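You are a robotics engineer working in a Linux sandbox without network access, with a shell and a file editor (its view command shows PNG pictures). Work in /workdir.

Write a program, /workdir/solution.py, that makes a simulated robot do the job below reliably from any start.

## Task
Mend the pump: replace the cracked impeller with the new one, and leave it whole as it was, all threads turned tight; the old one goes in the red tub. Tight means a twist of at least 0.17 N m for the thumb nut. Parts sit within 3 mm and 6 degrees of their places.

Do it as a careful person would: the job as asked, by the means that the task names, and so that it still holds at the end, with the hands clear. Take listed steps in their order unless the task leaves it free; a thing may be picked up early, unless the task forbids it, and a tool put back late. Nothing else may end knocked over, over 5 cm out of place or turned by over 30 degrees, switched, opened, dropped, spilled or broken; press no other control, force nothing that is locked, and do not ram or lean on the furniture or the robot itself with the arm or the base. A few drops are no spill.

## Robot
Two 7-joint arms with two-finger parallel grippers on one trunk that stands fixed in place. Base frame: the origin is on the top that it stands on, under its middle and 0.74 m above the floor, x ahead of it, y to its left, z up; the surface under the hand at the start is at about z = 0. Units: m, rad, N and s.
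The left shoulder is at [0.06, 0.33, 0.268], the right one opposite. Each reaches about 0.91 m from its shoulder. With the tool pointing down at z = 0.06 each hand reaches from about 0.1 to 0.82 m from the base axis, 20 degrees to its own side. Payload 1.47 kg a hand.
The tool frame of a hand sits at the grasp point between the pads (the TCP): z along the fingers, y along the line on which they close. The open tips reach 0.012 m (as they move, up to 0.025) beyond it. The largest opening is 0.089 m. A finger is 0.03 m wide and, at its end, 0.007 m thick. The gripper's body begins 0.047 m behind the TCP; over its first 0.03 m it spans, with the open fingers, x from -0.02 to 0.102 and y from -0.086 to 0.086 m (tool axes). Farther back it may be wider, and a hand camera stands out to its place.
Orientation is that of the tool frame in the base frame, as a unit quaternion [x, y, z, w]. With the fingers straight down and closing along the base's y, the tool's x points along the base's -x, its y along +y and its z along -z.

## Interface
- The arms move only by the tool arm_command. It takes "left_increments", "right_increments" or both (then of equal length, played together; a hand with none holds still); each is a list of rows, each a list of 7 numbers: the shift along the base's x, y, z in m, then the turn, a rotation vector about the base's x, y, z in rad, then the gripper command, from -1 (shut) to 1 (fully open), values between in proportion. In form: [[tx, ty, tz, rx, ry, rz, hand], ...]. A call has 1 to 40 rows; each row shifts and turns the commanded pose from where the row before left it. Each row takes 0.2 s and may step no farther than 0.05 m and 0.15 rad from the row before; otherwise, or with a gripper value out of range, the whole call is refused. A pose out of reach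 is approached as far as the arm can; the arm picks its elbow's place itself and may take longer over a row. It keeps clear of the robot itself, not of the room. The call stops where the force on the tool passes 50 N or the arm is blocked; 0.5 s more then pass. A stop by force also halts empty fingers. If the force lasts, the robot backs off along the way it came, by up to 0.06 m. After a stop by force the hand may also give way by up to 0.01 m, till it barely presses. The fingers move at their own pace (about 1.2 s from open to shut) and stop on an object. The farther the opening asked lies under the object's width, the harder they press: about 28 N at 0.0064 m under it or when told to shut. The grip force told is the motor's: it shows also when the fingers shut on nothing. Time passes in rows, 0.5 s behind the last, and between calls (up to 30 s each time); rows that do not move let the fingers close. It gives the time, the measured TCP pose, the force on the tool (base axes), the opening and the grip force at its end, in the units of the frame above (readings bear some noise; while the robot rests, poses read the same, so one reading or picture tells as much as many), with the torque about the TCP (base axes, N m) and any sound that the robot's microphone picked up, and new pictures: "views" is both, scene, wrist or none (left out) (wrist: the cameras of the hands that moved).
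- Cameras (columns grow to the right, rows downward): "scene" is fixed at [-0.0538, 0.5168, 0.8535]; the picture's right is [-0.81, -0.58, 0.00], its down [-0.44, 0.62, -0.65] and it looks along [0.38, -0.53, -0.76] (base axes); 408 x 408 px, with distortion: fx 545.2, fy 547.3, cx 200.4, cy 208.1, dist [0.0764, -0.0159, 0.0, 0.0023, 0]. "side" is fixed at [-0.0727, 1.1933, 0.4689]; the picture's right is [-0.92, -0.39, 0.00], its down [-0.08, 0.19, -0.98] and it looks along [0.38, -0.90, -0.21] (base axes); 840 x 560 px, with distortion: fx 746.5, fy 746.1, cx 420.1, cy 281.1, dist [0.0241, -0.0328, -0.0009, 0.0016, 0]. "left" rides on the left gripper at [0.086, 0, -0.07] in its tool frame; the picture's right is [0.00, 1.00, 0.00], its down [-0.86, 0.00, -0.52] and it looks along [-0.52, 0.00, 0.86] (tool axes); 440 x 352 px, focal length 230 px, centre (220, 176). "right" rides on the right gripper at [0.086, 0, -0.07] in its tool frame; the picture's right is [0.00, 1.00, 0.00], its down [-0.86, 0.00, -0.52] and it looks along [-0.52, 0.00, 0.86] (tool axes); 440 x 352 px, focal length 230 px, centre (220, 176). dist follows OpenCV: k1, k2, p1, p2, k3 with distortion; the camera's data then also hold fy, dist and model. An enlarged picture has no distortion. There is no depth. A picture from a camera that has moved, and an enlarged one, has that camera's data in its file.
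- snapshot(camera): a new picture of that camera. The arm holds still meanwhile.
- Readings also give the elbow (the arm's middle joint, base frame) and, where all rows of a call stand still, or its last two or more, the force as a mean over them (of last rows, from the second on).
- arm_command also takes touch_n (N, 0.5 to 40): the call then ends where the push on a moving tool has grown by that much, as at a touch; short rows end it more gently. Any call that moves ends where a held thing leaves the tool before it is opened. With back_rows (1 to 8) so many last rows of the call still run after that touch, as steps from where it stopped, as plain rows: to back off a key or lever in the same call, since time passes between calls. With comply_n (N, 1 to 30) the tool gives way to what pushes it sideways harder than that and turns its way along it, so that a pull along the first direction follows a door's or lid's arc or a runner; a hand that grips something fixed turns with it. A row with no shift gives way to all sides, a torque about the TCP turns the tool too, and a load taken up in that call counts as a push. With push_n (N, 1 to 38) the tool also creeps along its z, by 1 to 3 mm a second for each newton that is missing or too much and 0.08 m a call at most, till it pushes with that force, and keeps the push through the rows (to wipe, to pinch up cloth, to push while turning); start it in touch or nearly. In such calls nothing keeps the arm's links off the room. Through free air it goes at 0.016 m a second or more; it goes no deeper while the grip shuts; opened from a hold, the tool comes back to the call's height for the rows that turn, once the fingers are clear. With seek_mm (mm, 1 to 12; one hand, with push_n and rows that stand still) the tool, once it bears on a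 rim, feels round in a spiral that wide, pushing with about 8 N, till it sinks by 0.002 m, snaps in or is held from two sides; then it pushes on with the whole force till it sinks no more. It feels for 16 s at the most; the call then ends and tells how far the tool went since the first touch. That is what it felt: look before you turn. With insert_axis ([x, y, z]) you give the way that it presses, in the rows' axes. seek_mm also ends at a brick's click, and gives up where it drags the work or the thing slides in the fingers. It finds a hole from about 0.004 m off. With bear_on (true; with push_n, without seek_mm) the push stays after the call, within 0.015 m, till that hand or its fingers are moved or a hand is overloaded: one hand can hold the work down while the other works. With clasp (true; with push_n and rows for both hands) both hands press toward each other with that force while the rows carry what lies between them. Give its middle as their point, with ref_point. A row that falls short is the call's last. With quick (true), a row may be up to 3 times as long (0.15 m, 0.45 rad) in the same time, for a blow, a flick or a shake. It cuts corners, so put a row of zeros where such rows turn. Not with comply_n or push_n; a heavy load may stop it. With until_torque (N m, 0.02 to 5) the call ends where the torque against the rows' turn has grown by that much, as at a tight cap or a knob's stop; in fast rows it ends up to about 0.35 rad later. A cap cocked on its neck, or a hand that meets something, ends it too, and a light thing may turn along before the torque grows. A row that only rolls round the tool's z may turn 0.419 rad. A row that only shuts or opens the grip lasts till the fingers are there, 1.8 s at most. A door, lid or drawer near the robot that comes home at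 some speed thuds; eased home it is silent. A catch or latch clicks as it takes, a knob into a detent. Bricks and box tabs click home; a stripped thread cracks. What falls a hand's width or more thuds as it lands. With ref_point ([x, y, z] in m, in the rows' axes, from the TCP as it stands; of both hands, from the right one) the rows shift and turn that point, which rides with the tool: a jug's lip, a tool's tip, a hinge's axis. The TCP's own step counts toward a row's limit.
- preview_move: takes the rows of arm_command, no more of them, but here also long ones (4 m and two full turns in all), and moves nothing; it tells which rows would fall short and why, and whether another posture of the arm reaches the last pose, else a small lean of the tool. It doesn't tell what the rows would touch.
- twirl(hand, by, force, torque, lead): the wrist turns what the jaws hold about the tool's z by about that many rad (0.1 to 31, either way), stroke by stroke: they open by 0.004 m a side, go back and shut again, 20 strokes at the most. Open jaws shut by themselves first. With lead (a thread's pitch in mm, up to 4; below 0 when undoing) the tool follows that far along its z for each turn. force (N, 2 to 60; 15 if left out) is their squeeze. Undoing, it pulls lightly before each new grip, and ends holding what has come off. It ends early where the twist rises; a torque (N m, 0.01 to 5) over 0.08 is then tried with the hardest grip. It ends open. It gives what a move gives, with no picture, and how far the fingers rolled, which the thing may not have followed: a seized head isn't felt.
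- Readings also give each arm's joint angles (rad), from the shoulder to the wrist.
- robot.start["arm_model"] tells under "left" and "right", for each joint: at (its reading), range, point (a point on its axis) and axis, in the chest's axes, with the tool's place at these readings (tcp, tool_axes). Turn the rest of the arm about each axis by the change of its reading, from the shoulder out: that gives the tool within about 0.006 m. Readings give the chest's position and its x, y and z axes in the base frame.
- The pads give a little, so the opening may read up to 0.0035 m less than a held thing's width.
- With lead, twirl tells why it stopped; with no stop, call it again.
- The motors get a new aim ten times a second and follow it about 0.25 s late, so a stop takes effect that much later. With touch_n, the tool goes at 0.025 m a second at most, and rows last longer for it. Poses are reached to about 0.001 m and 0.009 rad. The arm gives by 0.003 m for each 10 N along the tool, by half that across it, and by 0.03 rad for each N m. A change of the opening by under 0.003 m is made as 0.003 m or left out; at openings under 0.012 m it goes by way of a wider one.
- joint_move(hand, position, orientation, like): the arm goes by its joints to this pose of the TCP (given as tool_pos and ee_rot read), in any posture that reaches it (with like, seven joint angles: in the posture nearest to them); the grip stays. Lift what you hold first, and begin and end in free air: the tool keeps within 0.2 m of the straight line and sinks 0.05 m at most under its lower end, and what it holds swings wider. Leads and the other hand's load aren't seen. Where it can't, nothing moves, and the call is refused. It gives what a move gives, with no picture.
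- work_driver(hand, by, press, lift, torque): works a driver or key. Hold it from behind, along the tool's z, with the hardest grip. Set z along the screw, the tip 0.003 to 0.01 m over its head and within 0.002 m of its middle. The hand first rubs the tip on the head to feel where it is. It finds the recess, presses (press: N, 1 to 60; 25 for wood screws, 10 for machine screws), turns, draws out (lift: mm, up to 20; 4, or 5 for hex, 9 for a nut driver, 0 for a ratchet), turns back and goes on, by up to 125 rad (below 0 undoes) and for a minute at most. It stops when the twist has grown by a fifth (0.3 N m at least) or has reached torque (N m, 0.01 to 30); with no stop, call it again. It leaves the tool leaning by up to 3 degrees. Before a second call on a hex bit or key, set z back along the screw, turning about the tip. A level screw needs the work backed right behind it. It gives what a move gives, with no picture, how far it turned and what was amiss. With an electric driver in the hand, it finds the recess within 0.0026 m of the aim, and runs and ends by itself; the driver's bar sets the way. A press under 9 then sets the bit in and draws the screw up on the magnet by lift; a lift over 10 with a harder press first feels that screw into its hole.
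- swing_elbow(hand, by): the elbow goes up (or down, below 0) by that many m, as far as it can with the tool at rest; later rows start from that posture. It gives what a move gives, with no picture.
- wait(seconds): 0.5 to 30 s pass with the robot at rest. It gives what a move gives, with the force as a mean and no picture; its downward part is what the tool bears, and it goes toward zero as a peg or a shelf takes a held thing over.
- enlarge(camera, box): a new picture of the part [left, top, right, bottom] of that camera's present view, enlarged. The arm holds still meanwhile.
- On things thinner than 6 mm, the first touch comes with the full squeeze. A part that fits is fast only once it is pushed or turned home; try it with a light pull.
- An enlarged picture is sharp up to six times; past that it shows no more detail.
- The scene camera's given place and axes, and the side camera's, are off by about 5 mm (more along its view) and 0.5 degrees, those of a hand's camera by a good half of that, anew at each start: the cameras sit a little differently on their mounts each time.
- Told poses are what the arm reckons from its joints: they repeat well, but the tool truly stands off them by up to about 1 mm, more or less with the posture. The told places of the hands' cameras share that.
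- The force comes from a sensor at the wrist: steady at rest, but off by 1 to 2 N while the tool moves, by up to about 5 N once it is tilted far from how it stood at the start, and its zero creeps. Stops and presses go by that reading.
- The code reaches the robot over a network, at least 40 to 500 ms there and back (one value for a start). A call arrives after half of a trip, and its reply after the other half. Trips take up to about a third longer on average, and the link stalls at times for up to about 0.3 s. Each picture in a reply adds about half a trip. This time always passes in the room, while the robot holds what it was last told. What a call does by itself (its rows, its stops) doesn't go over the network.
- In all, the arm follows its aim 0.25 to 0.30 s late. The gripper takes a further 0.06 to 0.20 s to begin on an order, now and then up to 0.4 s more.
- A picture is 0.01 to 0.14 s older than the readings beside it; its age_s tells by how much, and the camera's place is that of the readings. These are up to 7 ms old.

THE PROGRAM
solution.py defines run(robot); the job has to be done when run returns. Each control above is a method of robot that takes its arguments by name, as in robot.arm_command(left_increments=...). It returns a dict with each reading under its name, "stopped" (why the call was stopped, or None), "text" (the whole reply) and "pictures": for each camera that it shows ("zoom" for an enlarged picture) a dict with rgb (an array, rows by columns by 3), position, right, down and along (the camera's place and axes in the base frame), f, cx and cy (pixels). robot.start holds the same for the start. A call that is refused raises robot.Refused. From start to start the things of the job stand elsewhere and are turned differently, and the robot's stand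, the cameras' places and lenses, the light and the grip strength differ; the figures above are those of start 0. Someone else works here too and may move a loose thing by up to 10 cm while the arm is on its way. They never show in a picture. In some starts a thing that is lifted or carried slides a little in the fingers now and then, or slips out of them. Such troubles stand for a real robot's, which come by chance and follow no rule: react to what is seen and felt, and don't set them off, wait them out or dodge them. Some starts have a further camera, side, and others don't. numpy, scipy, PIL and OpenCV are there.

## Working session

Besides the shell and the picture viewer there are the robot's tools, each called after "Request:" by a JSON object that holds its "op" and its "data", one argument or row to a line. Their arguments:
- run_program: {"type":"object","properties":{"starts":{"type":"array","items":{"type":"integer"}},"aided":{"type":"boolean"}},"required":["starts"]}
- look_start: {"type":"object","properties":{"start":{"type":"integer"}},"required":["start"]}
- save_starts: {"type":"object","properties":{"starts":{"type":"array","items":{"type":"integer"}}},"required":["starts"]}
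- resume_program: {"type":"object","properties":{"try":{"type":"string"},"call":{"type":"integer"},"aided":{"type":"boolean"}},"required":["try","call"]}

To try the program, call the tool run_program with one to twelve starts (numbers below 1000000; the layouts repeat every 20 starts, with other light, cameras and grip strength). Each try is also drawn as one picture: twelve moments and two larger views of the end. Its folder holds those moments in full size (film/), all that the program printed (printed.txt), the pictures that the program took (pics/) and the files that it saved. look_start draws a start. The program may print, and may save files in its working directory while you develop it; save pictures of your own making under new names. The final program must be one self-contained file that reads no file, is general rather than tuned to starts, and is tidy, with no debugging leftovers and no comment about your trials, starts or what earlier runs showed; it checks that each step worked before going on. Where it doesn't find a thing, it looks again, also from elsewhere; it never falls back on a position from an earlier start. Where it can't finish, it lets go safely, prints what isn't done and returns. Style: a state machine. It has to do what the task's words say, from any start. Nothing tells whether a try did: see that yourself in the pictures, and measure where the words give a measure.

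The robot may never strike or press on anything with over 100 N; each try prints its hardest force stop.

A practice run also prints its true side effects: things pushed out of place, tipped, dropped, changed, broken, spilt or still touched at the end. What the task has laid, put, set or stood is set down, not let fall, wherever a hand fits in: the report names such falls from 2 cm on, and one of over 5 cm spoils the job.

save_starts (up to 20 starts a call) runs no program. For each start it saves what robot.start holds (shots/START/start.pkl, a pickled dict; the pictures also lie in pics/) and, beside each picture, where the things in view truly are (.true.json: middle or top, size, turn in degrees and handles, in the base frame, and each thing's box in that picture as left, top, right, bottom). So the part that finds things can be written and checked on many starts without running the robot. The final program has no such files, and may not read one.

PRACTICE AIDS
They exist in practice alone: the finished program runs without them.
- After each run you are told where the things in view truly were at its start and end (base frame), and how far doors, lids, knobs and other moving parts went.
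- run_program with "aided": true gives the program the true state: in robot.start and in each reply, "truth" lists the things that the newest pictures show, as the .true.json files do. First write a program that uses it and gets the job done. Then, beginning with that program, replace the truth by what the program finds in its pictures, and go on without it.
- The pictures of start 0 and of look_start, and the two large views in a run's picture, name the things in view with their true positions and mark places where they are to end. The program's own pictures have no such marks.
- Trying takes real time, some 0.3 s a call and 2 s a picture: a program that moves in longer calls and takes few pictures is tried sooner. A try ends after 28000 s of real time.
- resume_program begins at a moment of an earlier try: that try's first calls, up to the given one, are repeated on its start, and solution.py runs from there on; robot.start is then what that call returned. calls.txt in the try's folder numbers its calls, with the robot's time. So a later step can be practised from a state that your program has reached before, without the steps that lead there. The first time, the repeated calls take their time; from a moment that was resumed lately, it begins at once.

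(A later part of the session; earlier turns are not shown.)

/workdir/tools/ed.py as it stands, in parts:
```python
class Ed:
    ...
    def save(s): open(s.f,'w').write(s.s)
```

```bash
cd /workdir && sed -n 1,140p solution.py
```

```text
"""Mend the pump: swap its cracked impeller for the new one.

The right hand does the work while the left stands aside. Things are found by
colour in the hand camera and measured by fitting their edges. The place of a
part is the middle of its top face. Units are m, rad and N, in the base frame.
"""
import collections
import enum
import itertools

import cv2
import numpy as np
from scipy.optimize import least_squares
from scipy.spatial.transform import Rotation

MM = 0.001
TURN = 2 * np.pi
UP = np.array([0.0, 0.0, 1.0])

FULL_OPENING = 0.089
WRIST_LIMIT = 2.85
GRIP_LEANS = np.radians([-45, -35, -25, -12, 0, 15, 30, 45, 60])
SET_LEANS = np.radians(np.arange(-55, 66, 5))

SURVEY_HEIGHT = 0.42
FREE_HEIGHT = 0.205      # of the TCP, with the hand clear of the pump
CARRY_HEIGHT = 0.05      # of the lowest point of the hand and its load
CLEARANCE = 0.015
SLIDE = 0.005            # more clearance for a load, which may slide in the fingers
HOVER = 0.04
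OPEN_SPACE = (0.30, -0.05, 0.0)

BASE_SIZE = (0.138, 0.168)
STUD_CIRCLE = 0.052
PITCH = 0.8 * MM
NUT_LOOSE_RISE = 6 * MM
NUT_NEAR_RISE = 1.5 * MM
NUT_PLAY = 0.2 * MM
SNUG_TORQUE = 0.08
TORQUE_ROUNDS = (SNUG_TORQUE, 0.16, 0.25, 0.25)
LEAST_TORQUE = 0.20
CAUGHT_FORCE = 12        # a part that holds back this hard is not pulled any further

TUB_SIZE = (0.13, 0.11)
TUB_RIM = 0.035
TUB_FLOOR = 0.004
LEAFLET_WIDTH = 0.42

GOOD_FIT = 0.25
FAIR_FIT = 0.32
SURE_FIT = 0.5
SEARCH_ROUNDS = 3
TROUBLES_ALLOWED = 40

SURVEY_POSES = [(0.19, 0.10, 0.0), (0.19, -0.14, 0.0), (0.36, 0.10, -1.57), (0.36, -0.10, -3.1),
                (0.30, -0.30, -1.57), (0.33, 0.18, 0.0), (0.20, 0.0, -3.1), (0.33, 0.10, -4.5)]

# Colour classes: ranges of log(red / green), log(blue / green) and log(green), relative to the table.
COLOURS = {
    'table': ((-0.14, 0.14), (-0.22, 0.09), (-0.9, 4.0)),
    'pale': ((-0.13, 0.06), (0.06, 0.32), (-0.9, 4.0)),
    'brass': ((-0.08, 0.45), (-4.0, -0.45), (-2.2, 4.0)),
    'brown': ((0.13, 0.55), (-1.20, -0.12), (-2.6, -0.5)),
    'red': ((0.70, 4.0), (-0.60, 0.40), (-2.2, 4.0)),
    'blue': ((-4.0, -0.20), (0.35, 4.0), (-2.2, 4.0)),
    'deep blue': ((-4.0, -0.47), (0.40, 4.0), (-2.2, 4.0)),
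}


class Trouble(Exception):
    """A step did not work out; the job takes stock and goes on."""


class Hopeless(Exception):
    """The job cannot be finished."""


def unit(vectors):
    return vectors / np.linalg.norm(vectors, axis=-1, keepdims=True)


def heading(angle):
    """The level unit vector at this angle about z."""
    return np.stack([np.cos(angle), np.sin(angle), np.zeros_like(angle)], axis=-1)


def spin(angle):
    return Rotation.from_rotvec([0.0, 0.0, angle])


def tipped(axis):
    """The least rotation that takes the vertical to this axis."""
    return Rotation.align_vectors([axis], [UP])[0]


def wrap(angle, period=TURN):
    return (angle + period / 2) % period - period / 2


def at_height(point, z):
    return np.array([point[0], point[1], z])


def apart(a, b):
    """The level distance between points."""
    return np.linalg.norm(np.asarray(a)[..., :2] - np.asarray(b)[..., :2], axis=-1)


def bearing(start, end):
    return np.arctan2(end[1] - start[1], end[0] - start[0])


def turn_of(rotation):
    return bearing(np.zeros(3), rotation.apply([1.0, 0.0, 0.0]))


def grid(half, step, axes=2):
    """Shifts on a square or a cubic grid."""
    ticks = np.arange(-round(half / step), round(half / step) + 1) * step
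    return np.stack(np.meshgrid(ticks, ticks, ticks if axes == 3 else 0.0), axis=-1).reshape(-1, 3)


def circle(centre, radius, first=0.0, last=TURN, count=72):
    """Points and tangents of a level arc."""
    angles = first + (np.arange(count) + 0.5) * (last - first) / count
    return centre + radius * heading(angles), heading(angles + TURN / 4)


def line(start, end, count=16):
    """Points and tangents of a straight edge."""
    return np.linspace(start, end, count), np.tile(unit(end - start), (count, 1))


def joined(edges):
    points, tangents = zip(*edges)
    return np.vstack(points), np.vstack(tangents)


# ---------------------------------------------------------------------- parts
```

```bash
cd /workdir && grep -n "has not come free\|not between the fingers\|not seen where" solution.py; grep -n "def " solution.py | sed -n 1,200p
```

```text
1556:            raise Trouble(f'the {part.name} is not seen where it should be')
1562:            raise Trouble(f'the {part.name} is not between the fingers')
1621:        raise Trouble('the cover has not come free of the inlet plate')
78:def unit(vectors):
82:def heading(angle):
87:def spin(angle):
91:def tipped(axis):
96:def wrap(angle, period=TURN):
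100:def at_height(point, z):
104:def apart(a, b):
109:def bearing(start, end):
113:def turn_of(rotation):
117:def grid(half, step, axes=2):
123:def circle(centre, radius, first=0.0, last=TURN, count=72):
129:def line(start, end, count=16):
134:def joined(edges):
150:    def __init__(self, profile, width, opening, tcp_above, seat, entry, rests,
179:    def contains(self, points):
184:    def seen_from(self, eye, edges):
191:    def top_edges(self, eye):
194:    def all_edges(self, eye):
209:def ear_marks():
218:def vane_marks():
253:    def __init__(self, name, kind, colour, where):
266:    def blocks(self):
278:    def __init__(self, part, place, rotation, width, lean=None):
284:    def cloud(self):
293:    def __init__(self, picture, told_eye, told_axes, mount):
301:    def remount(self, mount):
305:    def pixels(self, points):
309:    def on_level(self, pixels, z):
315:    def pixel_size(self, point):
318:    def sample(self, image, points):
322:    def chroma(self):
327:    def table_colour(self):
330:    def mask(self, colour, table):
331:        def within(name):
343:    def pale_spots(self, width):
349:    def blobs(self, mask, z):
362:    def edge_field(self, sigma):
374:    def match(self, points, tangents, shifts, blur):
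381:    def fit_top(self, kind, guess, search):
391:    def fit_on_axis(self, kind, guess, search, off_axis, sinkings=(0.0,)):
399:    def fit_marks(self, kind, place, turn):
412:def pump_features(x, y, turn):
418:def base_points(x, y, turn, share):
423:def find_pump(view, table):
440:def fit_mount(sightings, mount, pump):
442:    def misfits(unknown):
454:def triangulate(views, kind, guess):
464:def find_middle(views, masks, guess, size):
474:def fit_lie(views, kind, middle):
476:    def trial(axis, middle, shifts, blur):
489:    def best(trials, count):
520:def find_leaflet_foot(view, table):
542:def block(centre, top, radius=0.0, size=(0.0, 0.0), turn=0.0, bottom=-1.0):
550:def beyond(a, b):
555:def level_gaps(points, blocks):
562:def gaps(points, blocks):
569:def attitude(yaw, lean=0.0):
574:def tip_length(opening):
579:def wrist_ball(lean):
584:def hand_balls(opening, *leans):
597:def hand_gap(blocks, tcp, yaw, opening, lean=0.0):
604:def forearm_gap(blocks, pose, shoulder):
611:def clear_height(blocks, balls, pose):
620:def over_blocks(blocks, balls, way, lowest):
640:def best_set_lean(kind, axis, cloud, width):
653:def pinches(kind, place, lie, closing):
667:def plan_grips(kind, place, lie, blocks):
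707:    def __init__(self, shoulders):
718:    def note_table(self, view, table):
724:    def wall_blocks(self):
730:    def leaflet_blocks(self):
741:    def before_leaflet(self, points):
746:    def tall_blocks(self):
749:    def pump_blocks(self):
762:    def tub_blocks(self):
771:    def in_tub(self, point, margin):
774:    def room(self, blocks):
783:def increments(poses):
792:    def __init__(self, robot, side):
807:    def reading(self, name):
811:    def tcp(self):
815:    def rotation(self):
819:    def yaw(self):
823:    def drift(self):
827:    def pose_near(self, near):
833:    def to_tool(self, point):
836:    def from_tool(self, point):
839:    def note_wrist(self):
844:    def yaw_range(self, point, margin=0.0):
849:    def leaning_yaw(self, point, lean):
853:    def has_lost_hold(self):
856:    def take_posture(self, out, joints):
867:    def lift_elbow(self):
873:    def reaches(self, poses):
880:    def move(self, point=None, yaw=None, lean=None, opening=None, step=0.04, roll=0.41, rest=0, **guard):
914:    def play(self, rows, guard):
923:    def straighten(self):
930:    def backed_off(self):
934:    def move_to_height(self, z, **options):
937:    def feel_down(self, z, force=4, step=2 * MM):
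941:    def settle(self, point, yaw=None, tolerance=0.4 * MM):
953:    def rest(self, seconds=0.5):
956:    def view(self, picture):
961:    def snapshot(self):
965:    def close_up(self, point, half):
1001:    def __init__(self, robot):
1020:    def run(self):
1034:    def count_trouble(self):
1041:    def survey(self):
1062:    def measure_pump(self):
1087:    def choose(self):
1116:    def unscrew(self):
1140:    def lift_out(self):
1149:    def set_aside(self):
1167:    def discard(self):
1178:    def pick_up(self):
1196:    def search(self):
1218:    def retrieve(self):
1242:    def fit(self):
1275:    def run_down(self):
1301:    def level(self):
1315:    def tighten(self):
1329:    def final_check(self):
1340:    def recover(self):
1357:    def give_up(self, reason):
1376:    def next_to_fit(self):
1382:    def blocks(self, pump=True):
1391:    def handy(self, points, arm, slack=0.0):
1398:    def stands_free(self, part):
1404:    def best_yaw(self, tcp, opening, wish, lean=0.0, pump=True):
1414:    def seat_yaw(self, part):
1421:    def fitting_yaw(self, part):
1436:    def way_out(self):
1440:        def room(pose):
1446:    def turn_in_hand(self):
1449:    def roll_range(self, tcp, opening):
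1459:    def free_spots(self, hold, lean):
1476:    def balls(self, opening, *leans, slack=0.0):
1486:    def call_on(self, arm):
1495:    def try_travel(self, tcp, yaw, lean=0.0, opening=None, then=None):
1523:    def travel(self, tcp, yaw, opening=None):
1527:    def stand_clear(self):
1531:    def come_to_grip(self, part, arm):
1533:        def cost(grip):
1549:    def reach_round(self, part, yaw, search, least=GOOD_FIT):
1565:    def go_round(self, part):
1574:    def reach_round_seated(self, part):
1582:    def grasp(self, part):
1589:    def check_grip(self, part, widths=None):
1594:    def take_hold(self, part, place, rotation, set_lean=None):
1600:    def take_anew(self, part, reason):
1605:    def free_from_plate(self):
1623:    def draw_off(self, part):
1630:    def draw_back(self, tcp):
1639:    def lower(self, z):
1649:    def let_go(self, where):
1657:    def stroke(self, nut, yaw):
1668:    def screw(self, nut, depth):
1683:    def twist(self, nut, torque):
1704:    def look_from(self, tcp, yaw):
1713:    def views_round(self, point, height=0.25):
1721:    def views_of_pump(self):
1733:    def nut_depths(self, views):
1740:    def nut_rises(self):
1747:    def guesses(self, part):
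1758:    def views_of(self, point, half):
1774:        def merit(option):
1787:    def inspect(self, part, guess):
1815:    def note_tub(self, view):
1827:    def find_tub(self):
1837:    def check_tub(self):
1844:    def own_masks(self, view, part):
1864:    def candidates(self, view, part, least_share):
1881:    def note_standing(self, view, part):
1889:    def measure(self, part, search, turn=True):
1902:    def measure_in_hand(self, part):
1913:    def measure_turn(self, part):
1918:    def plate_is_seated(self):
1930:    def gauge(self, part):
1940:def run(robot):
```

```bash
cd /workdir && sed -n 1,12p runs/052_start106/calls.txt | cut -c1-260; grep -n "wait" runs/052_start106/calls.txt | cut -c1-160 | awk 'NR<=140' | awk -F: '{printf "%s ", $1}'; echo; ls runs/052_start106/film runs/052_start106/pics | head -40
```

```text
1 2.3 s joint_move
2 3.6 s joint_move
3 3.8 s preview_move
4 5.2 s arm_command
5 6.3 s wait
6 6.4 s snapshot
7 6.7 s preview_move
8 8.6 s arm_command
9 9.7 s wait
10 9.8 s snapshot
11 10.3 s preview_move
12 12.1 s arm_command
5 9 14 18 21 25 30 33 61 80 84 109 125 128 157 166 175 180 184 189 194 199 203 206 208 210 211 214 216 219 220 222 224 225 228 230 233 234 236 238 239 241 243 244 246 248 249 252 254 257 258 260 262 263 265 267 268 270 272 273 276 278 281 282 284 286 287 289 291 292 294 296 297 300 302 305 306 308 310 311 313 315 316 318 320 321 324 326 329 330 332 334 335 337 339 340 342 344 345 348 350 353 354 356 358 359 361 363 364 366 368 369 372 374 377 378 380 382 383 385 387 389 397 401 407 410 412 414 415 417 419 420 422 424 425 428 430 433 434 436 
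runs/052_start106/film:
00_0s.png
01_49s.png
02_116s.png
03_172s.png
04_272s.png
05_445s.png
06_764s.png
07_1029s.png
08_1321s.png
09_1542s.png
10_1897s.png
11_2283s.png

runs/052_start106/pics:
000_left.json
000_left.png
000_right.json
000_right.png
000_scene.json
000_scene.png
000_side.json
000_side.png
007_right.json
007_right.png
011_right.json
011_right.png
017_zoom.json
017_zoom.png
022_zoom.json
022_zoom.png
025_zoom.json
025_zoom.png
030_zoom.json
030_zoom.png
037_zoom.json
037_zoom.png
041_zoom.json
041_zoom.png
077_zoom.json
```

```bash
cd /workdir && sed -n 1136,1150p solution.py; sed -n 1545,1640p solution.py; sed -n 195,480p runs/052_start106/calls.txt | awk '{printf "%s:%s:%s  ", $1,$2,$4} END{print ""}' | cut -c1-7000
```

```text
                    return self.draw_off(nut)
                arm.move_to_height(z)
        raise Trouble(f'the {nut.name} does not come off')

    def lift_out(self):
        """Take the cover, the inlet plate or an impeller off the pump."""
        part = self.part
        self.reach_round_seated(part)
        self.grasp(part)
        if part is self.cover and self.plate.where is Where.SEATED:
            self.free_from_plate()
        return self.draw_off(part)

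    def set_aside(self):
        """Set the held part down on a free piece of the table."""
            if least < yaw < most and self.try_travel(before, yaw, grip.lean, grip.opening, then=grip.tcp):
                return grip
        return None

    def reach_round(self, part, yaw, search, least=GOOD_FIT):
        """Bring the open fingers down round an upright part, measuring it on the way."""
        arm, kind = self.arm, part.kind
        grip_height = kind.tcp_above * UP
        self.travel(part.place + grip_height + HOVER * UP, yaw, kind.opening)
        if self.measure(part, search) < least:
            part.where = Where.ASTRAY
            raise Trouble(f'the {part.name} is not seen where it should be')
        arm.settle(part.place + grip_height + HOVER * UP, tolerance=0.6 * MM)
        if arm.feel_down(part.place[2] + kind.tcp_above, step=5 * MM):
            raise Trouble(f'a finger met something at the {part.name}')
        if self.measure(part, 3 * MM, turn=False) < GOOD_FIT:
            part.where = Where.ASTRAY
            raise Trouble(f'the {part.name} is not between the fingers')
        arm.settle(part.place + grip_height)

    def go_round(self, part):
        """Bring the open fingers round a part in the pump, turned as when its seat was measured."""
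        arm, kind = self.arm, part.kind
        tcp = part.place + kind.tcp_above * UP
        if apart(arm.tcp, tcp) > 2 * MM:
            self.travel(tcp + 0.03 * UP, part.seat_yaw, kind.opening)
        if arm.feel_down(tcp[2], step=5 * MM):
            raise Trouble(f'a finger met something at the {part.name}')

    def reach_round_seated(self, part):
        """Reach round a part in the pump; what is measured there the first time is kept as its seat."""
        self.reach_round(part, self.seat_yaw(part), search=4 * MM)
        if not part.seat_measured:
            for owner in [part, self.new] if part is self.old else [part]:
                owner.seat, owner.seat_turn, owner.seat_yaw = part.place, part.turn, self.arm.yaw
                owner.seat_measured = True

    def grasp(self, part):
        self.arm.move(opening=0.0, rest=1)
        self.check_grip(part)
        if self.measure(part, 3 * MM, turn=False) < GOOD_FIT:
            raise Trouble(f'the {part.name} does not sit right in the fingers')
        self.take_hold(part, part.place, spin(part.turn))

    def check_grip(self, part, widths=None):
        least, most = widths or (part.kind.width, part.kind.width)
        if not least - 4 * MM < self.arm.reading('opening') < most + 4 * MM:
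            raise Trouble(f'the fingers did not close on the {part.name}')

    def take_hold(self, part, place, rotation, set_lean=None):
        arm = self.arm
        arm.hold = Hold(part, arm.to_tool(place), arm.rotation.inv() * rotation,
                        float(arm.reading('opening')), set_lean)
        part.where, part.lie, part.misses = Where.HELD, None, []

    def take_anew(self, part, reason):
        print(f'The {part.name} {reason}; taking it anew.')
        self.count_trouble()
        return State.SET_ASIDE

    def free_from_plate(self):
        """The inlet plate may cling to the cover: keep it just over its seat until it lets go."""
        arm, cover = self.arm, self.cover
        z, gripped = arm.aim[2], arm.hold.place[2]
        arm.move_to_height(z + 4.5 * MM, step=5 * MM)
        for waits in range(30):
            if self.plate_is_seated() or waits % 4 == 3:
                arm.move_to_height(z + 14 * MM, step=5 * MM)
                if self.plate_is_seated():
                    return
            if not self.measure_in_hand(cover) or arm.hold.place[2] > gripped + 1.5 * MM:
                break
            arm.feel_down(z + 4.5 * MM)
            arm.rest(20)
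        arm.feel_down(z - 1 * MM)
        arm.hold, cover.where = None, Where.SEATED
        raise Trouble('the cover has not come free of the inlet plate')

    def draw_off(self, part):
        """Draw the held part straight up off the pump."""
        kind = part.kind
        self.arm.move_to_height(kind.entry + kind.tcp_above + 6 * MM, step=4 * MM)
        self.measure_in_hand(part)
        return State.CHOOSE

    def draw_back(self, tcp):
        """Draw the hand back to this place; a held part that is caught on something is left there."""
        arm, hold = self.arm, self.arm.hold
        if hold is None:
            arm.move(tcp, step=0.01)
        elif arm.move(tcp, step=5 * MM, touch_n=CAUGHT_FORCE):
            hold.part.where, hold.part.place, arm.hold = Where.ASTRAY, arm.from_tool(hold.place), None
            raise Trouble(f'the {hold.part.name} is caught on something')

    def lower(self, z):
        """Lower the held part until it stands; False if it does so with the TCP well over this height."""
195:361.2:enlarge  196:362.2:arm_command  197:363.1:arm_command  198:365.3:arm_command  199:366.4:wait  200:366.6:enlarge  201:367.5:arm_command  202:369.2:arm_command  203:370.3:wait  204:370.4:enlarge  205:371.4:arm_command  206:372.5:wait  207:372.6:enlarge  208:373.8:wait  209:373.9:enlarge  210:394.7:wait  211:395.8:wait  212:395.9:enlarge  213:397.0:arm_command  214:398.1:wait  215:398.2:enlarge  216:399.4:wait  217:399.5:enlarge  218:401.4:arm_command  219:422.0:wait  220:423.1:wait  221:423.2:enlarge  222:424.3:wait  223:424.5:enlarge  224:445.3:wait  225:446.4:wait  226:446.5:enlarge  227:447.6:arm_command  228:448.7:wait  229:448.8:enlarge  230:449.9:wait  231:450.2:enlarge  232:452.1:arm_command  233:472.7:wait  234:473.8:wait  235:473.9:enlarge  236:475.0:wait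  237:475.1:enlarge  238:495.9:wait  239:497.0:wait  240:497.1:enlarge  241:498.3:wait  242:498.4:enlarge  243:519.2:wait  244:520.3:wait  245:520.4:enlarge  246:521.6:wait  247:521.7:enlarge  248:542.5:wait  249:543.6:wait  250:543.7:enlarge  251:544.9:arm_command  252:546.0:wait  253:546.1:enlarge  254:547.2:wait  255:547.3:enlarge  256:549.2:arm_command  257:569.8:wait  258:570.9:wait  259:571.0:enlarge  260:572.2:wait  261:572.3:enlarge  262:593.1:wait  263:594.3:wait  264:594.4:enlarge  265:595.6:wait  266:595.7:enlarge  267:616.5:wait  268:617.6:wait  269:617.7:enlarge  270:618.9:wait  271:619.0:enlarge  272:639.8:wait  273:640.9:wait  274:641.0:enlarge  275:642.1:arm_command  276:643.3:wait  277:643.4:enlarge  278:644.5:wait  279:644.6:enlarge  280:646.5:arm_command  281:667.1:wait  282:668.2:wait  283:668.4:enlarge  284:669.5:wait  285:669.6:enlarge  286:690.5:wait  287:691.6:wait  288:691.6:enlarge  289:692.8:wait  290:692.9:enlarge  291:713.8:wait  292:714.9:wait  293:715.0:enlarge  294:716.1:wait  295:716.2:enlarge  296:737.0:wait  297:738.2:wait  298:738.4:enlarge  299:739.5:arm_command  300:740.6:wait  301:740.7:enlarge  302:741.9:wait  303:742.0:enlarge  304:743.9:arm_command  305:764.5:wait  306:765.6:wait  307:765.7:enlarge  308:766.9:wait  309:767.0:enlarge  310:787.8:wait  311:788.9:wait  312:789.0:enlarge  313:790.2:wait  314:790.3:enlarge  315:811.1:wait  316:812.2:wait  317:812.4:enlarge  318:813.5:wait  319:813.6:enlarge  320:834.5:wait  321:835.5:wait  322:835.6:enlarge  323:836.8:arm_command  324:837.9:wait  325:838.0:enlarge  326:839.1:wait  327:839.2:enlarge  328:841.1:arm_command  329:861.7:wait  330:862.8:wait  331:862.9:enlarge  332:864.1:wait  333:864.2:enlarge  334:885.0:wait  335:886.1:wait  336:886.2:enlarge  337:887.4:wait  338:887.5:enlarge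  339:908.3:wait  340:909.5:wait  341:909.6:enlarge  342:910.7:wait  343:910.8:enlarge  344:931.7:wait  345:932.8:wait  346:932.9:enlarge  347:934.0:arm_command  348:935.2:wait  349:935.3:enlarge  350:936.5:wait  351:936.6:enlarge  352:938.5:arm_command  353:959.1:wait  354:960.2:wait  355:960.3:enlarge  356:961.4:wait  357:961.6:enlarge  358:982.4:wait  359:983.5:wait  360:983.6:enlarge  361:984.8:wait  362:984.9:enlarge  363:1005.7:wait  364:1006.8:wait  365:1006.9:enlarge  366:1008.0:wait  367:1008.1:enlarge  368:1029.0:wait  369:1030.1:wait  370:1030.2:enlarge  371:1031.3:arm_command  372:1032.4:wait  373:1032.5:enlarge  374:1033.7:wait  375:1033.8:enlarge  376:1035.7:arm_command  377:1056.2:wait  378:1057.3:wait  379:1057.4:enlarge  380:1058.6:wait  381:1058.7:enlarge  382:1079.6:wait  383:1080.7:wait  384:1080.8:enlarge  385:1081.9:wait  386:1082.0:enlarge  387:1102.9:wait  388:1104.1:arm_command  389:1107.8:wait  390:1108.8:arm_command  391:1109.0:preview_move  392:1110.4:arm_command  393:1112.1:swing_elbow  394:1112.2:preview_move  395:1113.1:arm_command  396:1121.6:arm_command  397:1122.7:wait  398:1122.8:enlarge  399:1123.8:arm_command  400:1126.0:arm_command  401:1127.3:wait  402:1127.4:enlarge  403:1128.3:arm_command  404:1129.2:arm_command  405:1130.1:arm_command  406:1131.8:arm_command  407:1132.9:wait  408:1133.0:enlarge  409:1134.0:arm_command  410:1135.1:wait  411:1135.2:enlarge  412:1136.3:wait  413:1136.4:enlarge  414:1157.2:wait  415:1158.3:wait  416:1158.5:enlarge  417:1159.6:wait  418:1159.7:enlarge  419:1180.5:wait  420:1181.6:wait  421:1181.8:enlarge  422:1182.9:wait  423:1183.0:enlarge  424:1203.8:wait  425:1205.0:wait  426:1205.1:enlarge  427:1206.2:arm_command  428:1207.3:wait  429:1207.5:enlarge  430:1208.6:wait  431:1208.7:enlarge  432:1210.6:arm_command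  433:1231.2:wait  434:1232.3:wait  435:1232.4:enlarge  436:1233.5:wait  437:1233.7:enlarge  438:1254.5:wait  439:1255.6:wait  440:1255.7:enlarge  441:1256.8:wait  442:1256.9:enlarge  443:1277.8:wait  444:1278.9:wait  445:1279.0:enlarge  446:1280.1:wait  447:1280.2:enlarge  448:1301.0:wait  449:1302.1:wait  450:1302.2:enlarge  451:1303.4:arm_command  452:1304.5:wait  453:1304.6:enlarge  454:1306.1:arm_command  455:1307.2:wait  456:1307.3:enlarge  457:1307.8:preview_move  458:1308.7:arm_command  459:1311.0:arm_command  460:1312.4:arm_command  461:1315.3:arm_command  462:1316.2:arm_command  463:1318.5:arm_command  464:1320.7:arm_command  465:1322.0:arm_command  466:1323.3:arm_command  467:1323.5:preview_move  468:1324.5:arm_command  469:1328.0:arm_command  470:1329.1:wait  471:1329.2:enlarge  472:1331.0:arm_command  473:1333.3:arm_command  474:1334.4:wait  475:1334.5:enlarge  476:1335.5:arm_command  477:1336.3:arm_command  478:1337.2:arm_command  479:1338.7:arm_command  480:1339.8:wait  
```

View /workdir/runs/052_start106/film.png

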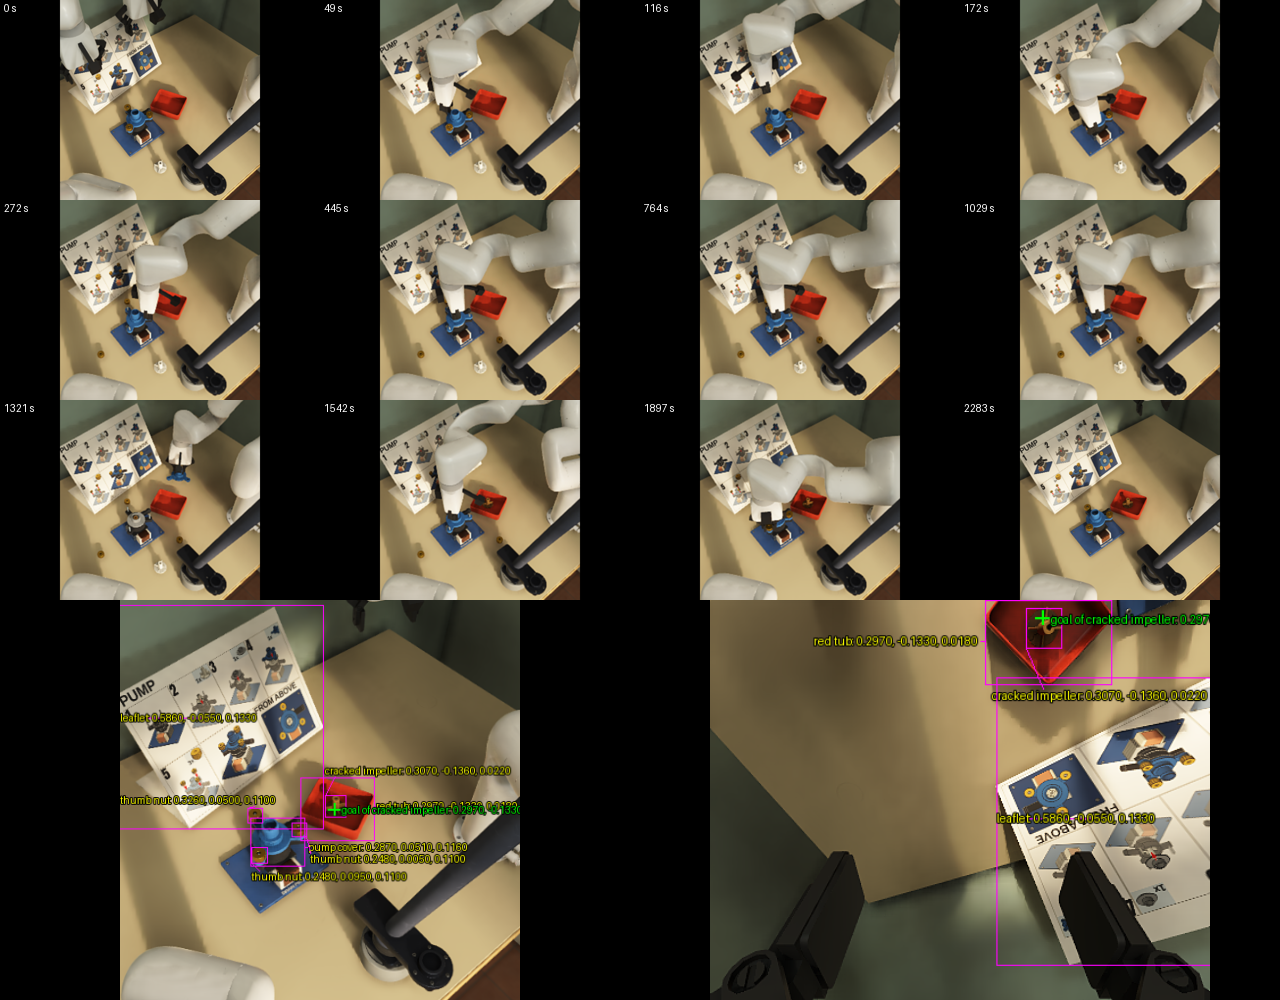

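```bash
cd /workdir && sed -n 1916,1941p solution.py; ls runs/052_start106/pics | grep png | sed -n 20,60p | tr '\n' ' '; echo; ls runs/052_start106/pics | grep png | sed -n 95,135p | tr '\n' ' '; cat tools/rec.sh
```

```text
        return view.fit_marks(part.kind, place, self.turn_in_hand())[1]

    def plate_is_seated(self):
        """With the cover raised a little: does the plate's pale rim show on the dark casing?"""
        facing = self.arm.yaw + np.pi
        arcs = np.array([circle(self.plate.seat - 18 * MM * UP, radius, facing - 0.7, facing + 0.7)[0]
                         for radius in np.array([32.6, 33.0, 33.4, 33.8, 34.2, 34.6, 36.5]) * MM])
        view = self.arm.close_up(arcs.mean(axis=(0, 1)), 0.025)
        red, _, blue = view.sample(view.rgb, arcs).transpose(2, 0, 1)
        grey = red > 0.8 * blue
        shown = blue[-1] < red[-1] + 40
        pale = grey[:-1] & (red[:-1] > 1.7 * np.median(red[-1]) + 8)
        return pale.any(axis=0).sum() > 0.25 * max(shown.sum(), 30)

    def gauge(self, part):
        """With the fingers open round a part: how far over its seat it is; None if it is not there."""
        view = self.arm.close_up(part.place, part.kind.width / 2 + 9 * MM)
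        top = view.fit_on_axis(part.kind, at_height(part.seat, part.place[2]), 4 * MM, 2.5 * MM)
        if top is None:
            return None
        part.place = at_height(part.seat, top[2])
        return top[2] - part.seat[2]


def run(robot):
    Job(robot).run()
104_zoom.png 1050_zoom.png 1053_zoom.png 1057_zoom.png 1269_zoom.png 1273_zoom.png 1276_zoom.png 1280_zoom.png 1285_right.png 1290_right.png 136_zoom.png 153_zoom.png 157_zoom.png 190_zoom.png 209_right.png 214_zoom.png 219_zoom.png 224_zoom.png 229_zoom.png 235_zoom.png 239_zoom.png 242_zoom.png 244_zoom.png 248_zoom.png 251_zoom.png 253_zoom.png 258_zoom.png 260_zoom.png 264_zoom.png 267_zoom.png 269_zoom.png 274_zoom.png 276_zoom.png 279_zoom.png 282_zoom.png 285_zoom.png 287_zoom.png 291_zoom.png 294_zoom.png 296_zoom.png 300_zoom.png 
400_zoom.png 405_zoom.png 407_zoom.png 410_zoom.png 412_zoom.png 415_zoom.png 417_zoom.png 421_zoom.png 424_zoom.png 426_zoom.png 430_zoom.png 432_zoom.png 435_zoom.png 437_zoom.png 450_zoom.png 454_zoom.png 460_zoom.png 463_zoom.png 465_zoom.png 468_zoom.png 470_zoom.png 474_zoom.png 476_zoom.png 479_zoom.png 482_zoom.png 484_zoom.png 488_zoom.png 490_zoom.png 494_zoom.png 496_zoom.png 499_zoom.png 501_zoom.png 504_zoom.png 507_zoom.png 510_zoom.png 526_zoom.png 530_zoom.png 536_zoom.png 539_zoom.png 554_zoom.png 559_zoom.png #!/bin/bash
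# rec.sh run... : the recovery story of runs
for r in "$@"; do echo "== $r"; grep -hE "DROP|LIE|GRIP|SAY|Error" /workdir/runs/$r/log.txt | grep -v "is tight\|slipped out" | sed 's/^ *//; s/thumb //; s/0\./\./g; s/  */ /g; s/\[ /[/g' | cut -c1-${W:-150}; done
```

```bash
cd /workdir && cat runs/052_start102/calls.txt | awk '{printf "%s:%s:%s  ", $1,$2,$4} END{print ""}' | sed 's/arm_command/a/g; s/preview_move/p/g; s/enlarge/E/g; s/snapshot/S/g; s/wait/w/g' | cut -c1-9000; ls runs/052_start102/pics | grep png | tr '\n' ' '
```

```text
1:1.3:joint_move  2:3.4:joint_move  3:3.5:p  4:5.0:a  5:6.1:w  6:6.1:S  7:6.3:p  8:8.9:a  9:10.0:w  10:10.1:S  11:10.4:p  12:13.2:a  13:15.6:a  14:16.6:w  15:16.7:E  16:18.1:a  17:19.3:a  18:20.4:w  19:20.4:E  20:21.9:a  21:22.9:w  22:23.0:E  23:24.4:a  24:26.0:a  25:27.1:w  26:27.1:E  27:28.9:p  28:37.1:a  29:37.9:a  30:39.0:w  31:39.0:E  32:41.3:a  33:42.4:w  34:42.4:E  35:43.3:a  36:46.7:a  37:50.9:a  38:54.7:a  39:55.5:a  40:59.7:a  41:63.5:a  42:64.3:a  43:68.3:a  44:72.1:a  45:73.0:a  46:77.2:a  47:81.4:a  48:82.2:a  49:86.4:a  50:90.4:a  51:91.2:a  52:95.4:a  53:99.4:a  54:100.2:a  55:104.3:a  56:105.5:a  57:106.9:a  58:108.0:w  59:108.0:E  60:108.5:p  61:109.5:a  62:110.7:a  63:111.7:a  64:112.7:a  65:113.7:a  66:114.5:a  67:115.5:a  68:117.8:a  69:120.1:a  70:121.3:a  71:122.5:a  72:122.6:p  73:123.8:a  74:126.0:a  75:126.8:a  76:127.9:w  77:127.9:E  78:130.2:a  79:131.3:w  80:131.3:E  81:132.2:a  82:133.0:a  83:136.4:a  84:140.6:a  85:144.4:a  86:145.2:a  87:149.2:a  88:153.0:a  89:153.8:a  90:154.6:a  91:155.4:a  92:156.4:a  93:160.4:a  94:164.2:a  95:165.0:a  96:169.0:a  97:172.8:a  98:173.6:a  99:177.6:a  100:181.4:a  101:182.2:a  102:183.1:a  103:183.8:a  104:184.7:a  105:188.7:a  106:192.7:a  107:193.5:a  108:194.3:a  109:195.1:a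  110:196.0:a  111:200.2:a  112:201.4:a  113:202.8:a  114:203.9:w  115:203.9:E  116:204.4:p  117:205.4:a  118:207.7:a  119:208.7:a  120:209.5:a  121:210.6:a  122:211.6:a  123:212.6:a  124:214.8:a  125:217.0:a  126:218.2:a  127:219.4:a  128:219.5:p  129:220.7:a  130:223.5:a  131:224.5:w  132:224.6:E  133:225.5:a  134:227.7:a  135:228.7:w  136:228.8:E  137:232.4:a  138:236.6:a  139:240.5:a  140:241.3:a  141:242.1:a  142:242.9:a  143:244.5:a  144:248.7:a  145:252.7:a  146:253.5:a  147:254.3:a  148:258.3:a  149:262.1:a  150:262.9:a  151:267.3:a  152:271.1:a  153:271.9:a  154:275.9:a  155:279.9:a  156:280.7:a  157:284.7:a  158:288.8:a  159:289.5:a  160:293.8:a  161:294.9:a  162:296.4:a  163:297.4:w  164:297.5:E  165:297.9:p  166:298.7:a  167:300.3:a  168:301.3:a  169:302.1:a  170:303.1:a  171:304.1:a  172:304.9:a  173:307.2:a  174:309.5:a  175:310.7:a  176:311.9:a  177:311.9:p  178:313.2:a  179:316.1:a  180:317.2:w  181:317.3:E  182:319.0:a  183:321.2:a  184:322.3:w  185:322.3:E  186:323.2:a  187:324.0:a  188:325.6:a  189:326.6:w  190:326.7:E  191:327.6:a  192:328.6:w  193:328.7:E  194:329.7:a  195:330.8:w  196:330.9:E  197:332.3:a  198:333.4:w  199:333.4:E  200:334.6:swing_elbow  201:334.8:p  202:335.6:a  203:337.8:a  204:339.2:a  205:343.6:a  206:344.4:a  207:346.6:a  208:348.9:a  209:350.1:a  210:351.3:a  211:351.4:p  212:352.4:a  213:355.8:a  214:356.9:w  215:357.0:E  216:357.9:a  217:360.1:a  218:361.1:w  219:361.2:E  220:364.8:w  221:364.9:p  222:366.3:a  223:367.2:swing_elbow  224:367.3:p  225:368.5:a  226:370.2:a  227:371.2:w  228:371.3:S  229:371.7:p  230:372.9:a  231:373.9:a  232:375.0:w  233:375.0:E  234:375.1:p  235:377.9:a  236:379.0:w  237:379.1:E  238:379.2:p  239:384.6:a  240:385.6:w  241:385.7:E  242:386.4:p  243:387.2:a  244:392.4:a  245:393.5:w  246:393.6:E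  247:393.7:p  248:396.9:a  249:398.0:w  250:398.0:E  251:398.2:p  252:404.0:a  253:405.0:w  254:405.1:E  255:411.3:p  256:416.9:a  257:417.9:a  258:421.3:a  259:422.9:a  260:423.9:a  261:426.1:a  262:426.3:p  263:427.1:a  264:428.9:a  265:429.9:a  266:431.1:a  267:432.1:a  268:433.3:a  269:435.5:a  270:437.7:a  271:439.7:a  272:440.9:a  273:440.9:p  274:443.1:a  275:444.0:a  276:446.9:a  277:447.7:joint_move  278:449.0:joint_move  279:449.0:p  280:451.0:a  281:452.6:a  282:453.7:w  283:453.8:S  284:454.3:p  285:462.1:a  286:463.1:a  287:464.1:w  288:464.2:E  289:464.3:p  290:470.6:a  291:471.6:w  292:471.7:E  293:471.8:p  294:475.8:a  295:476.9:w  296:476.9:E  297:481.4:p  298:488.0:a  299:489.0:a  300:490.0:w  301:490.1:E  302:492.4:a  303:493.5:w  304:493.5:E  305:494.4:a  306:495.2:a  307:496.0:a  308:496.8:a  309:498.4:a  310:499.5:w  311:499.5:E  312:501.6:a  313:502.7:w  314:502.7:E  315:503.1:p  316:504.1:a  317:508.5:a  318:509.3:a  319:510.4:w  320:510.5:S  321:510.6:p  322:512.2:a  323:513.0:a  324:513.8:a  325:516.0:a  326:518.4:a  327:519.5:a  328:520.8:a  329:520.8:p  330:522.0:a  331:523.6:a  332:524.7:w  333:524.8:S  334:524.9:p  335:525.9:a  336:528.2:a  337:529.3:w  338:529.4:S  339:529.5:p  340:532.5:a  341:535.0:a  342:536.0:w  343:536.1:E  344:537.8:a  345:538.6:a  346:539.4:a  347:540.2:a  348:542.5:a  349:543.5:w  350:543.6:E  351:545.2:a  352:546.3:w  353:546.4:E  354:547.5:a  355:547.6:p  356:548.4:a  357:549.8:a  358:551.2:a  359:553.0:a  360:554.0:a  361:555.0:w  362:555.1:E  363:556.1:a  364:556.9:a  365:557.7:a  366:561.7:a  367:562.8:w  368:562.8:E  369:564.3:a  370:565.3:w  371:565.4:E  372:566.3:a  373:566.4:p  374:567.6:a  375:570.2:a  376:571.2:w  377:571.3:S  378:571.5:p  379:574.9:a  380:577.2:a  381:578.3:w  382:578.4:E  383:579.3:a  384:581.5:a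  385:582.6:w  386:582.6:E  387:583.5:a  388:584.3:a  389:585.1:a  390:587.5:a  391:588.5:w  392:588.6:E  393:589.7:a  394:589.8:p  395:590.6:a  396:591.8:a  397:593.2:a  398:595.0:a  399:596.0:a  400:597.1:w  401:597.1:E  402:598.2:a  403:599.0:a  404:599.8:a  405:600.6:a  406:603.3:a  407:604.3:w  408:604.4:E  409:605.8:a  410:606.9:w  411:606.9:E  412:607.8:a  413:608.7:swing_elbow  414:608.8:p  415:610.0:a  416:614.1:a  417:615.2:w  418:615.2:S  419:615.4:p  420:617.0:a  421:618.6:a  422:619.6:w  423:619.7:E  424:623.5:w  425:623.5:p  426:624.9:a  427:625.0:p  428:626.4:a  429:628.0:a  430:629.1:w  431:629.1:S  432:629.5:p  433:632.8:a  434:633.8:a  435:634.8:w  436:634.9:E  437:635.0:p  438:638.8:a  439:639.9:w  440:639.9:E  441:641.2:swing_elbow  442:641.3:p  443:647.5:a  444:648.5:w  445:648.6:E  446:654.4:swing_elbow  447:654.5:p  448:656.3:a  449:657.5:a  450:658.5:w  451:658.6:E  452:659.5:a  453:661.8:a  454:662.8:w  455:662.9:E  456:663.7:a  457:665.3:a  458:666.4:w  459:666.5:E  460:667.5:a  461:667.8:p  462:668.5:a  463:673.0:a  464:674.4:a  465:676.5:a  466:677.4:a  467:678.4:w  468:678.5:E  469:679.7:w  470:679.8:E  471:680.7:a  472:684.9:a  473:686.0:w  474:686.1:E  475:687.7:a  476:688.7:w  477:688.8:E  478:689.6:a  479:689.7:p  480:690.7:a  481:693.5:a  482:694.6:w  483:694.6:S  484:694.8:p  485:696.8:a  486:698.4:a  487:699.5:w  488:699.5:E  489:703.2:w  490:703.3:p  491:704.7:a  492:704.8:p  493:706.3:a  494:707.9:a  495:709.0:w  496:709.0:S  497:709.5:p  498:711.1:a  499:712.1:a  500:713.2:w  501:713.2:E  502:713.4:p  503:718.0:a  504:719.1:w  505:719.1:E  506:719.3:p  507:722.1:a  508:723.1:w  509:723.2:E  510:727.4:p  511:730.4:a  512:731.8:a  513:732.8:w  514:732.9:E  515:735.2:a  516:736.2:w  517:736.3:E  518:738.0:a  519:739.1:w  520:739.1:E  521:740.2:a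  522:740.4:p  523:741.4:a  524:744.4:a  525:745.8:a  526:751.0:a  527:751.8:a  528:752.8:w  529:752.9:E  530:753.9:a  531:756.7:a  532:757.8:w  533:757.8:E  534:759.3:a  535:760.3:w  536:760.4:E  537:761.5:w  538:761.6:E  539:763.1:a  540:766.5:a  541:770.3:a  542:771.1:a  543:771.9:a  544:772.9:w  545:773.0:E  546:774.7:a  547:779.3:a  548:783.6:a  549:784.6:w  550:784.7:E  551:786.4:a  552:791.0:a  553:795.0:a  554:795.8:a  555:796.8:w  556:796.9:E  557:798.6:a  558:803.6:a  559:807.4:a  560:808.2:a  561:809.2:w  562:809.3:E  563:811.0:a  564:815.3:a  565:819.3:a  566:820.1:a  567:820.9:a  568:821.7:a  569:822.8:w  570:822.8:E  571:824.1:a  572:824.2:p  573:825.2:a  574:828.1:a  575:829.2:w  576:829.2:S  577:829.4:p  578:831.6:a  579:833.2:a  580:834.2:w  581:834.3:E  582:835.2:a  583:837.5:a  584:838.5:w  585:838.6:E  586:839.4:a  587:840.2:a  588:841.1:a  589:842.5:a  590:843.6:w  591:843.6:E  592:844.9:a  593:845.0:p  594:846.0:a  595:847.0:a  596:848.0:a  597:849.1:a  598:850.1:a  599:852.1:a  600:853.1:a  601:854.2:w  602:854.2:E  603:855.3:a  604:856.1:a  605:856.9:a  606:859.7:a  607:860.8:w  608:860.8:E  609:862.2:a  610:863.3:w  611:863.4:E  612:864.5:w  613:864.6:E  614:866.3:a  615:870.5:a  616:874.3:a  617:875.1:a  618:875.9:a  619:876.9:w  620:877.0:E  621:878.5:a  622:883.5:a  623:887.4:a  624:888.5:w  625:888.6:E  626:890.3:a  627:894.1:a  628:898.1:a  629:898.9:a  630:899.7:a  631:900.7:w  632:900.8:E  633:902.3:a  634:906.5:a  635:910.3:a  636:911.3:w  637:911.4:E  638:912.9:a  639:917.1:a  640:920.9:a  641:921.7:a  642:922.7:w  643:922.8:E  644:924.2:a  645:924.3:p  646:925.3:a  647:928.3:a  648:929.3:w  649:929.4:S  650:929.5:p  651:931.3:a  652:933.1:a  653:934.1:w  654:934.2:E  655:935.1:a  656:937.3:a  657:938.4:w  658:938.5:E  659:939.9:a  660:941.0:w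  661:941.1:E  662:942.1:a  663:942.2:p  664:943.0:a  665:944.0:a  666:945.0:a  667:945.9:a  668:946.9:a  669:948.6:a  670:949.4:a  671:950.5:w  672:950.5:E  673:951.5:a  674:952.4:a  675:953.2:a  676:954.0:a  677:956.6:a  678:957.7:w  679:957.7:E  680:959.1:a  681:960.2:w  682:960.3:E  683:961.2:a  684:962.0:a  685:963.0:w  686:963.1:E  687:964.6:a  688:969.7:a  689:973.9:a  690:974.9:w  691:975.0:E  692:976.7:a  693:980.9:a  694:984.9:a  695:985.7:a  696:986.5:a  697:987.3:a  698:988.3:w  699:988.4
000_left.png 000_right.png 000_scene.png 000_side.png 007_right.png 011_right.png 018_zoom.png 022_zoom.png 026_zoom.png 031_zoom.png 037_zoom.png 041_zoom.png 074_zoom.png 095_zoom.png 098_zoom.png 141_zoom.png 159_zoom.png 164_zoom.png 196_zoom.png 215_zoom.png 219_zoom.png 224_zoom.png 227_zoom.png 230_zoom.png 234_zoom.png 251_zoom.png 255_zoom.png 265_right.png 270_zoom.png 274_zoom.png 278_zoom.png 284_zoom.png 288_zoom.png 292_zoom.png 323_right.png 329_zoom.png 333_zoom.png 337_zoom.png 343_zoom.png 346_zoom.png 353_zoom.png 356_zoom.png 362_right.png 376_right.png 381_right.png 386_zoom.png 394_zoom.png 397_zoom.png 406_zoom.png 412_zoom.png 415_zoom.png 422_right.png 427_zoom.png 431_zoom.png 437_zoom.png 446_zoom.png 454_zoom.png 457_zoom.png 464_right.png 469_zoom.png 477_right.png 482_zoom.png 487_zoom.png 492_zoom.png 498_zoom.png 502_zoom.png 506_zoom.png 516_zoom.png 518_zoom.png 522_zoom.png 525_zoom.png 531_right.png 536_zoom.png 545_right.png 550_zoom.png 554_zoom.png 558_zoom.png 563_zoom.png 566_zoom.png 569_zoom.png 579_zoom.png 583_zoom.png 586_zoom.png 588_zoom.png 595_zoom.png 600_zoom.png 607_zoom.png 613_zoom.png 621_zoom.png 627_right.png 633_zoom.png 637_zoom.png 643_zoom.png 654_zoom.png 660_zoom.png 663_zoom.png 665_zoom.png 672_zoom.png 678_zoom.png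 685_zoom.png 690_zoom.png 696_zoom.png 703_right.png 708_zoom.png 712_zoom.png 715_zoom.png 726_zoom.png 733_zoom.png 736_zoom.png 740_zoom.png 746_zoom.png 754_zoom.png 759_zoom.png 764_zoom.png 769_zoom.png 776_zoom.png 782_zoom.png 786_zoom.png 789_zoom.png 793_zoom.png 837_zoom.png 841_zoom.png 844_zoom.png 848_zoom.png 968_zoom.png 972_zoom.png 975_zoom.png 979_zoom.png 984_right.png 989_right.png 
```

```bash
cd /workdir && python3 - <<'E'
from PIL import Image, ImageDraw
def sheet(run, names, out, cols=4, S=300):
    rows=(len(names)+cols-1)//cols
    im=Image.new('RGB',(cols*S,rows*S))
    d=ImageDraw.Draw(im)
    for i,n in enumerate(names):
        p=Image.open(f'runs/{run}/pics/{n}.png').convert('RGB'); p.thumbnail((S,S))
        im.paste(p,((i%cols)*S,(i//cols)*S)); d.text(((i%cols)*S+3,(i//cols)*S+3),n,fill=(255,255,0))
    im.save(out)
sheet('052_start106',['244_zoom','251_zoom','260_zoom','415_zoom','435_zoom','454_zoom','463_zoom','476_zoom','501_zoom','507_zoom','510_zoom','530_zoom'],'w/check106.png')
sheet('052_start102',['230_zoom','251_zoom','255_zoom','265_right','270_zoom','274_zoom','284_zoom','323_right','464_right','469_zoom','477_right','482_zoom','531_right','536_zoom','545_right','550_zoom'],'w/check102.png')
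E
```

```text
(no output)
```

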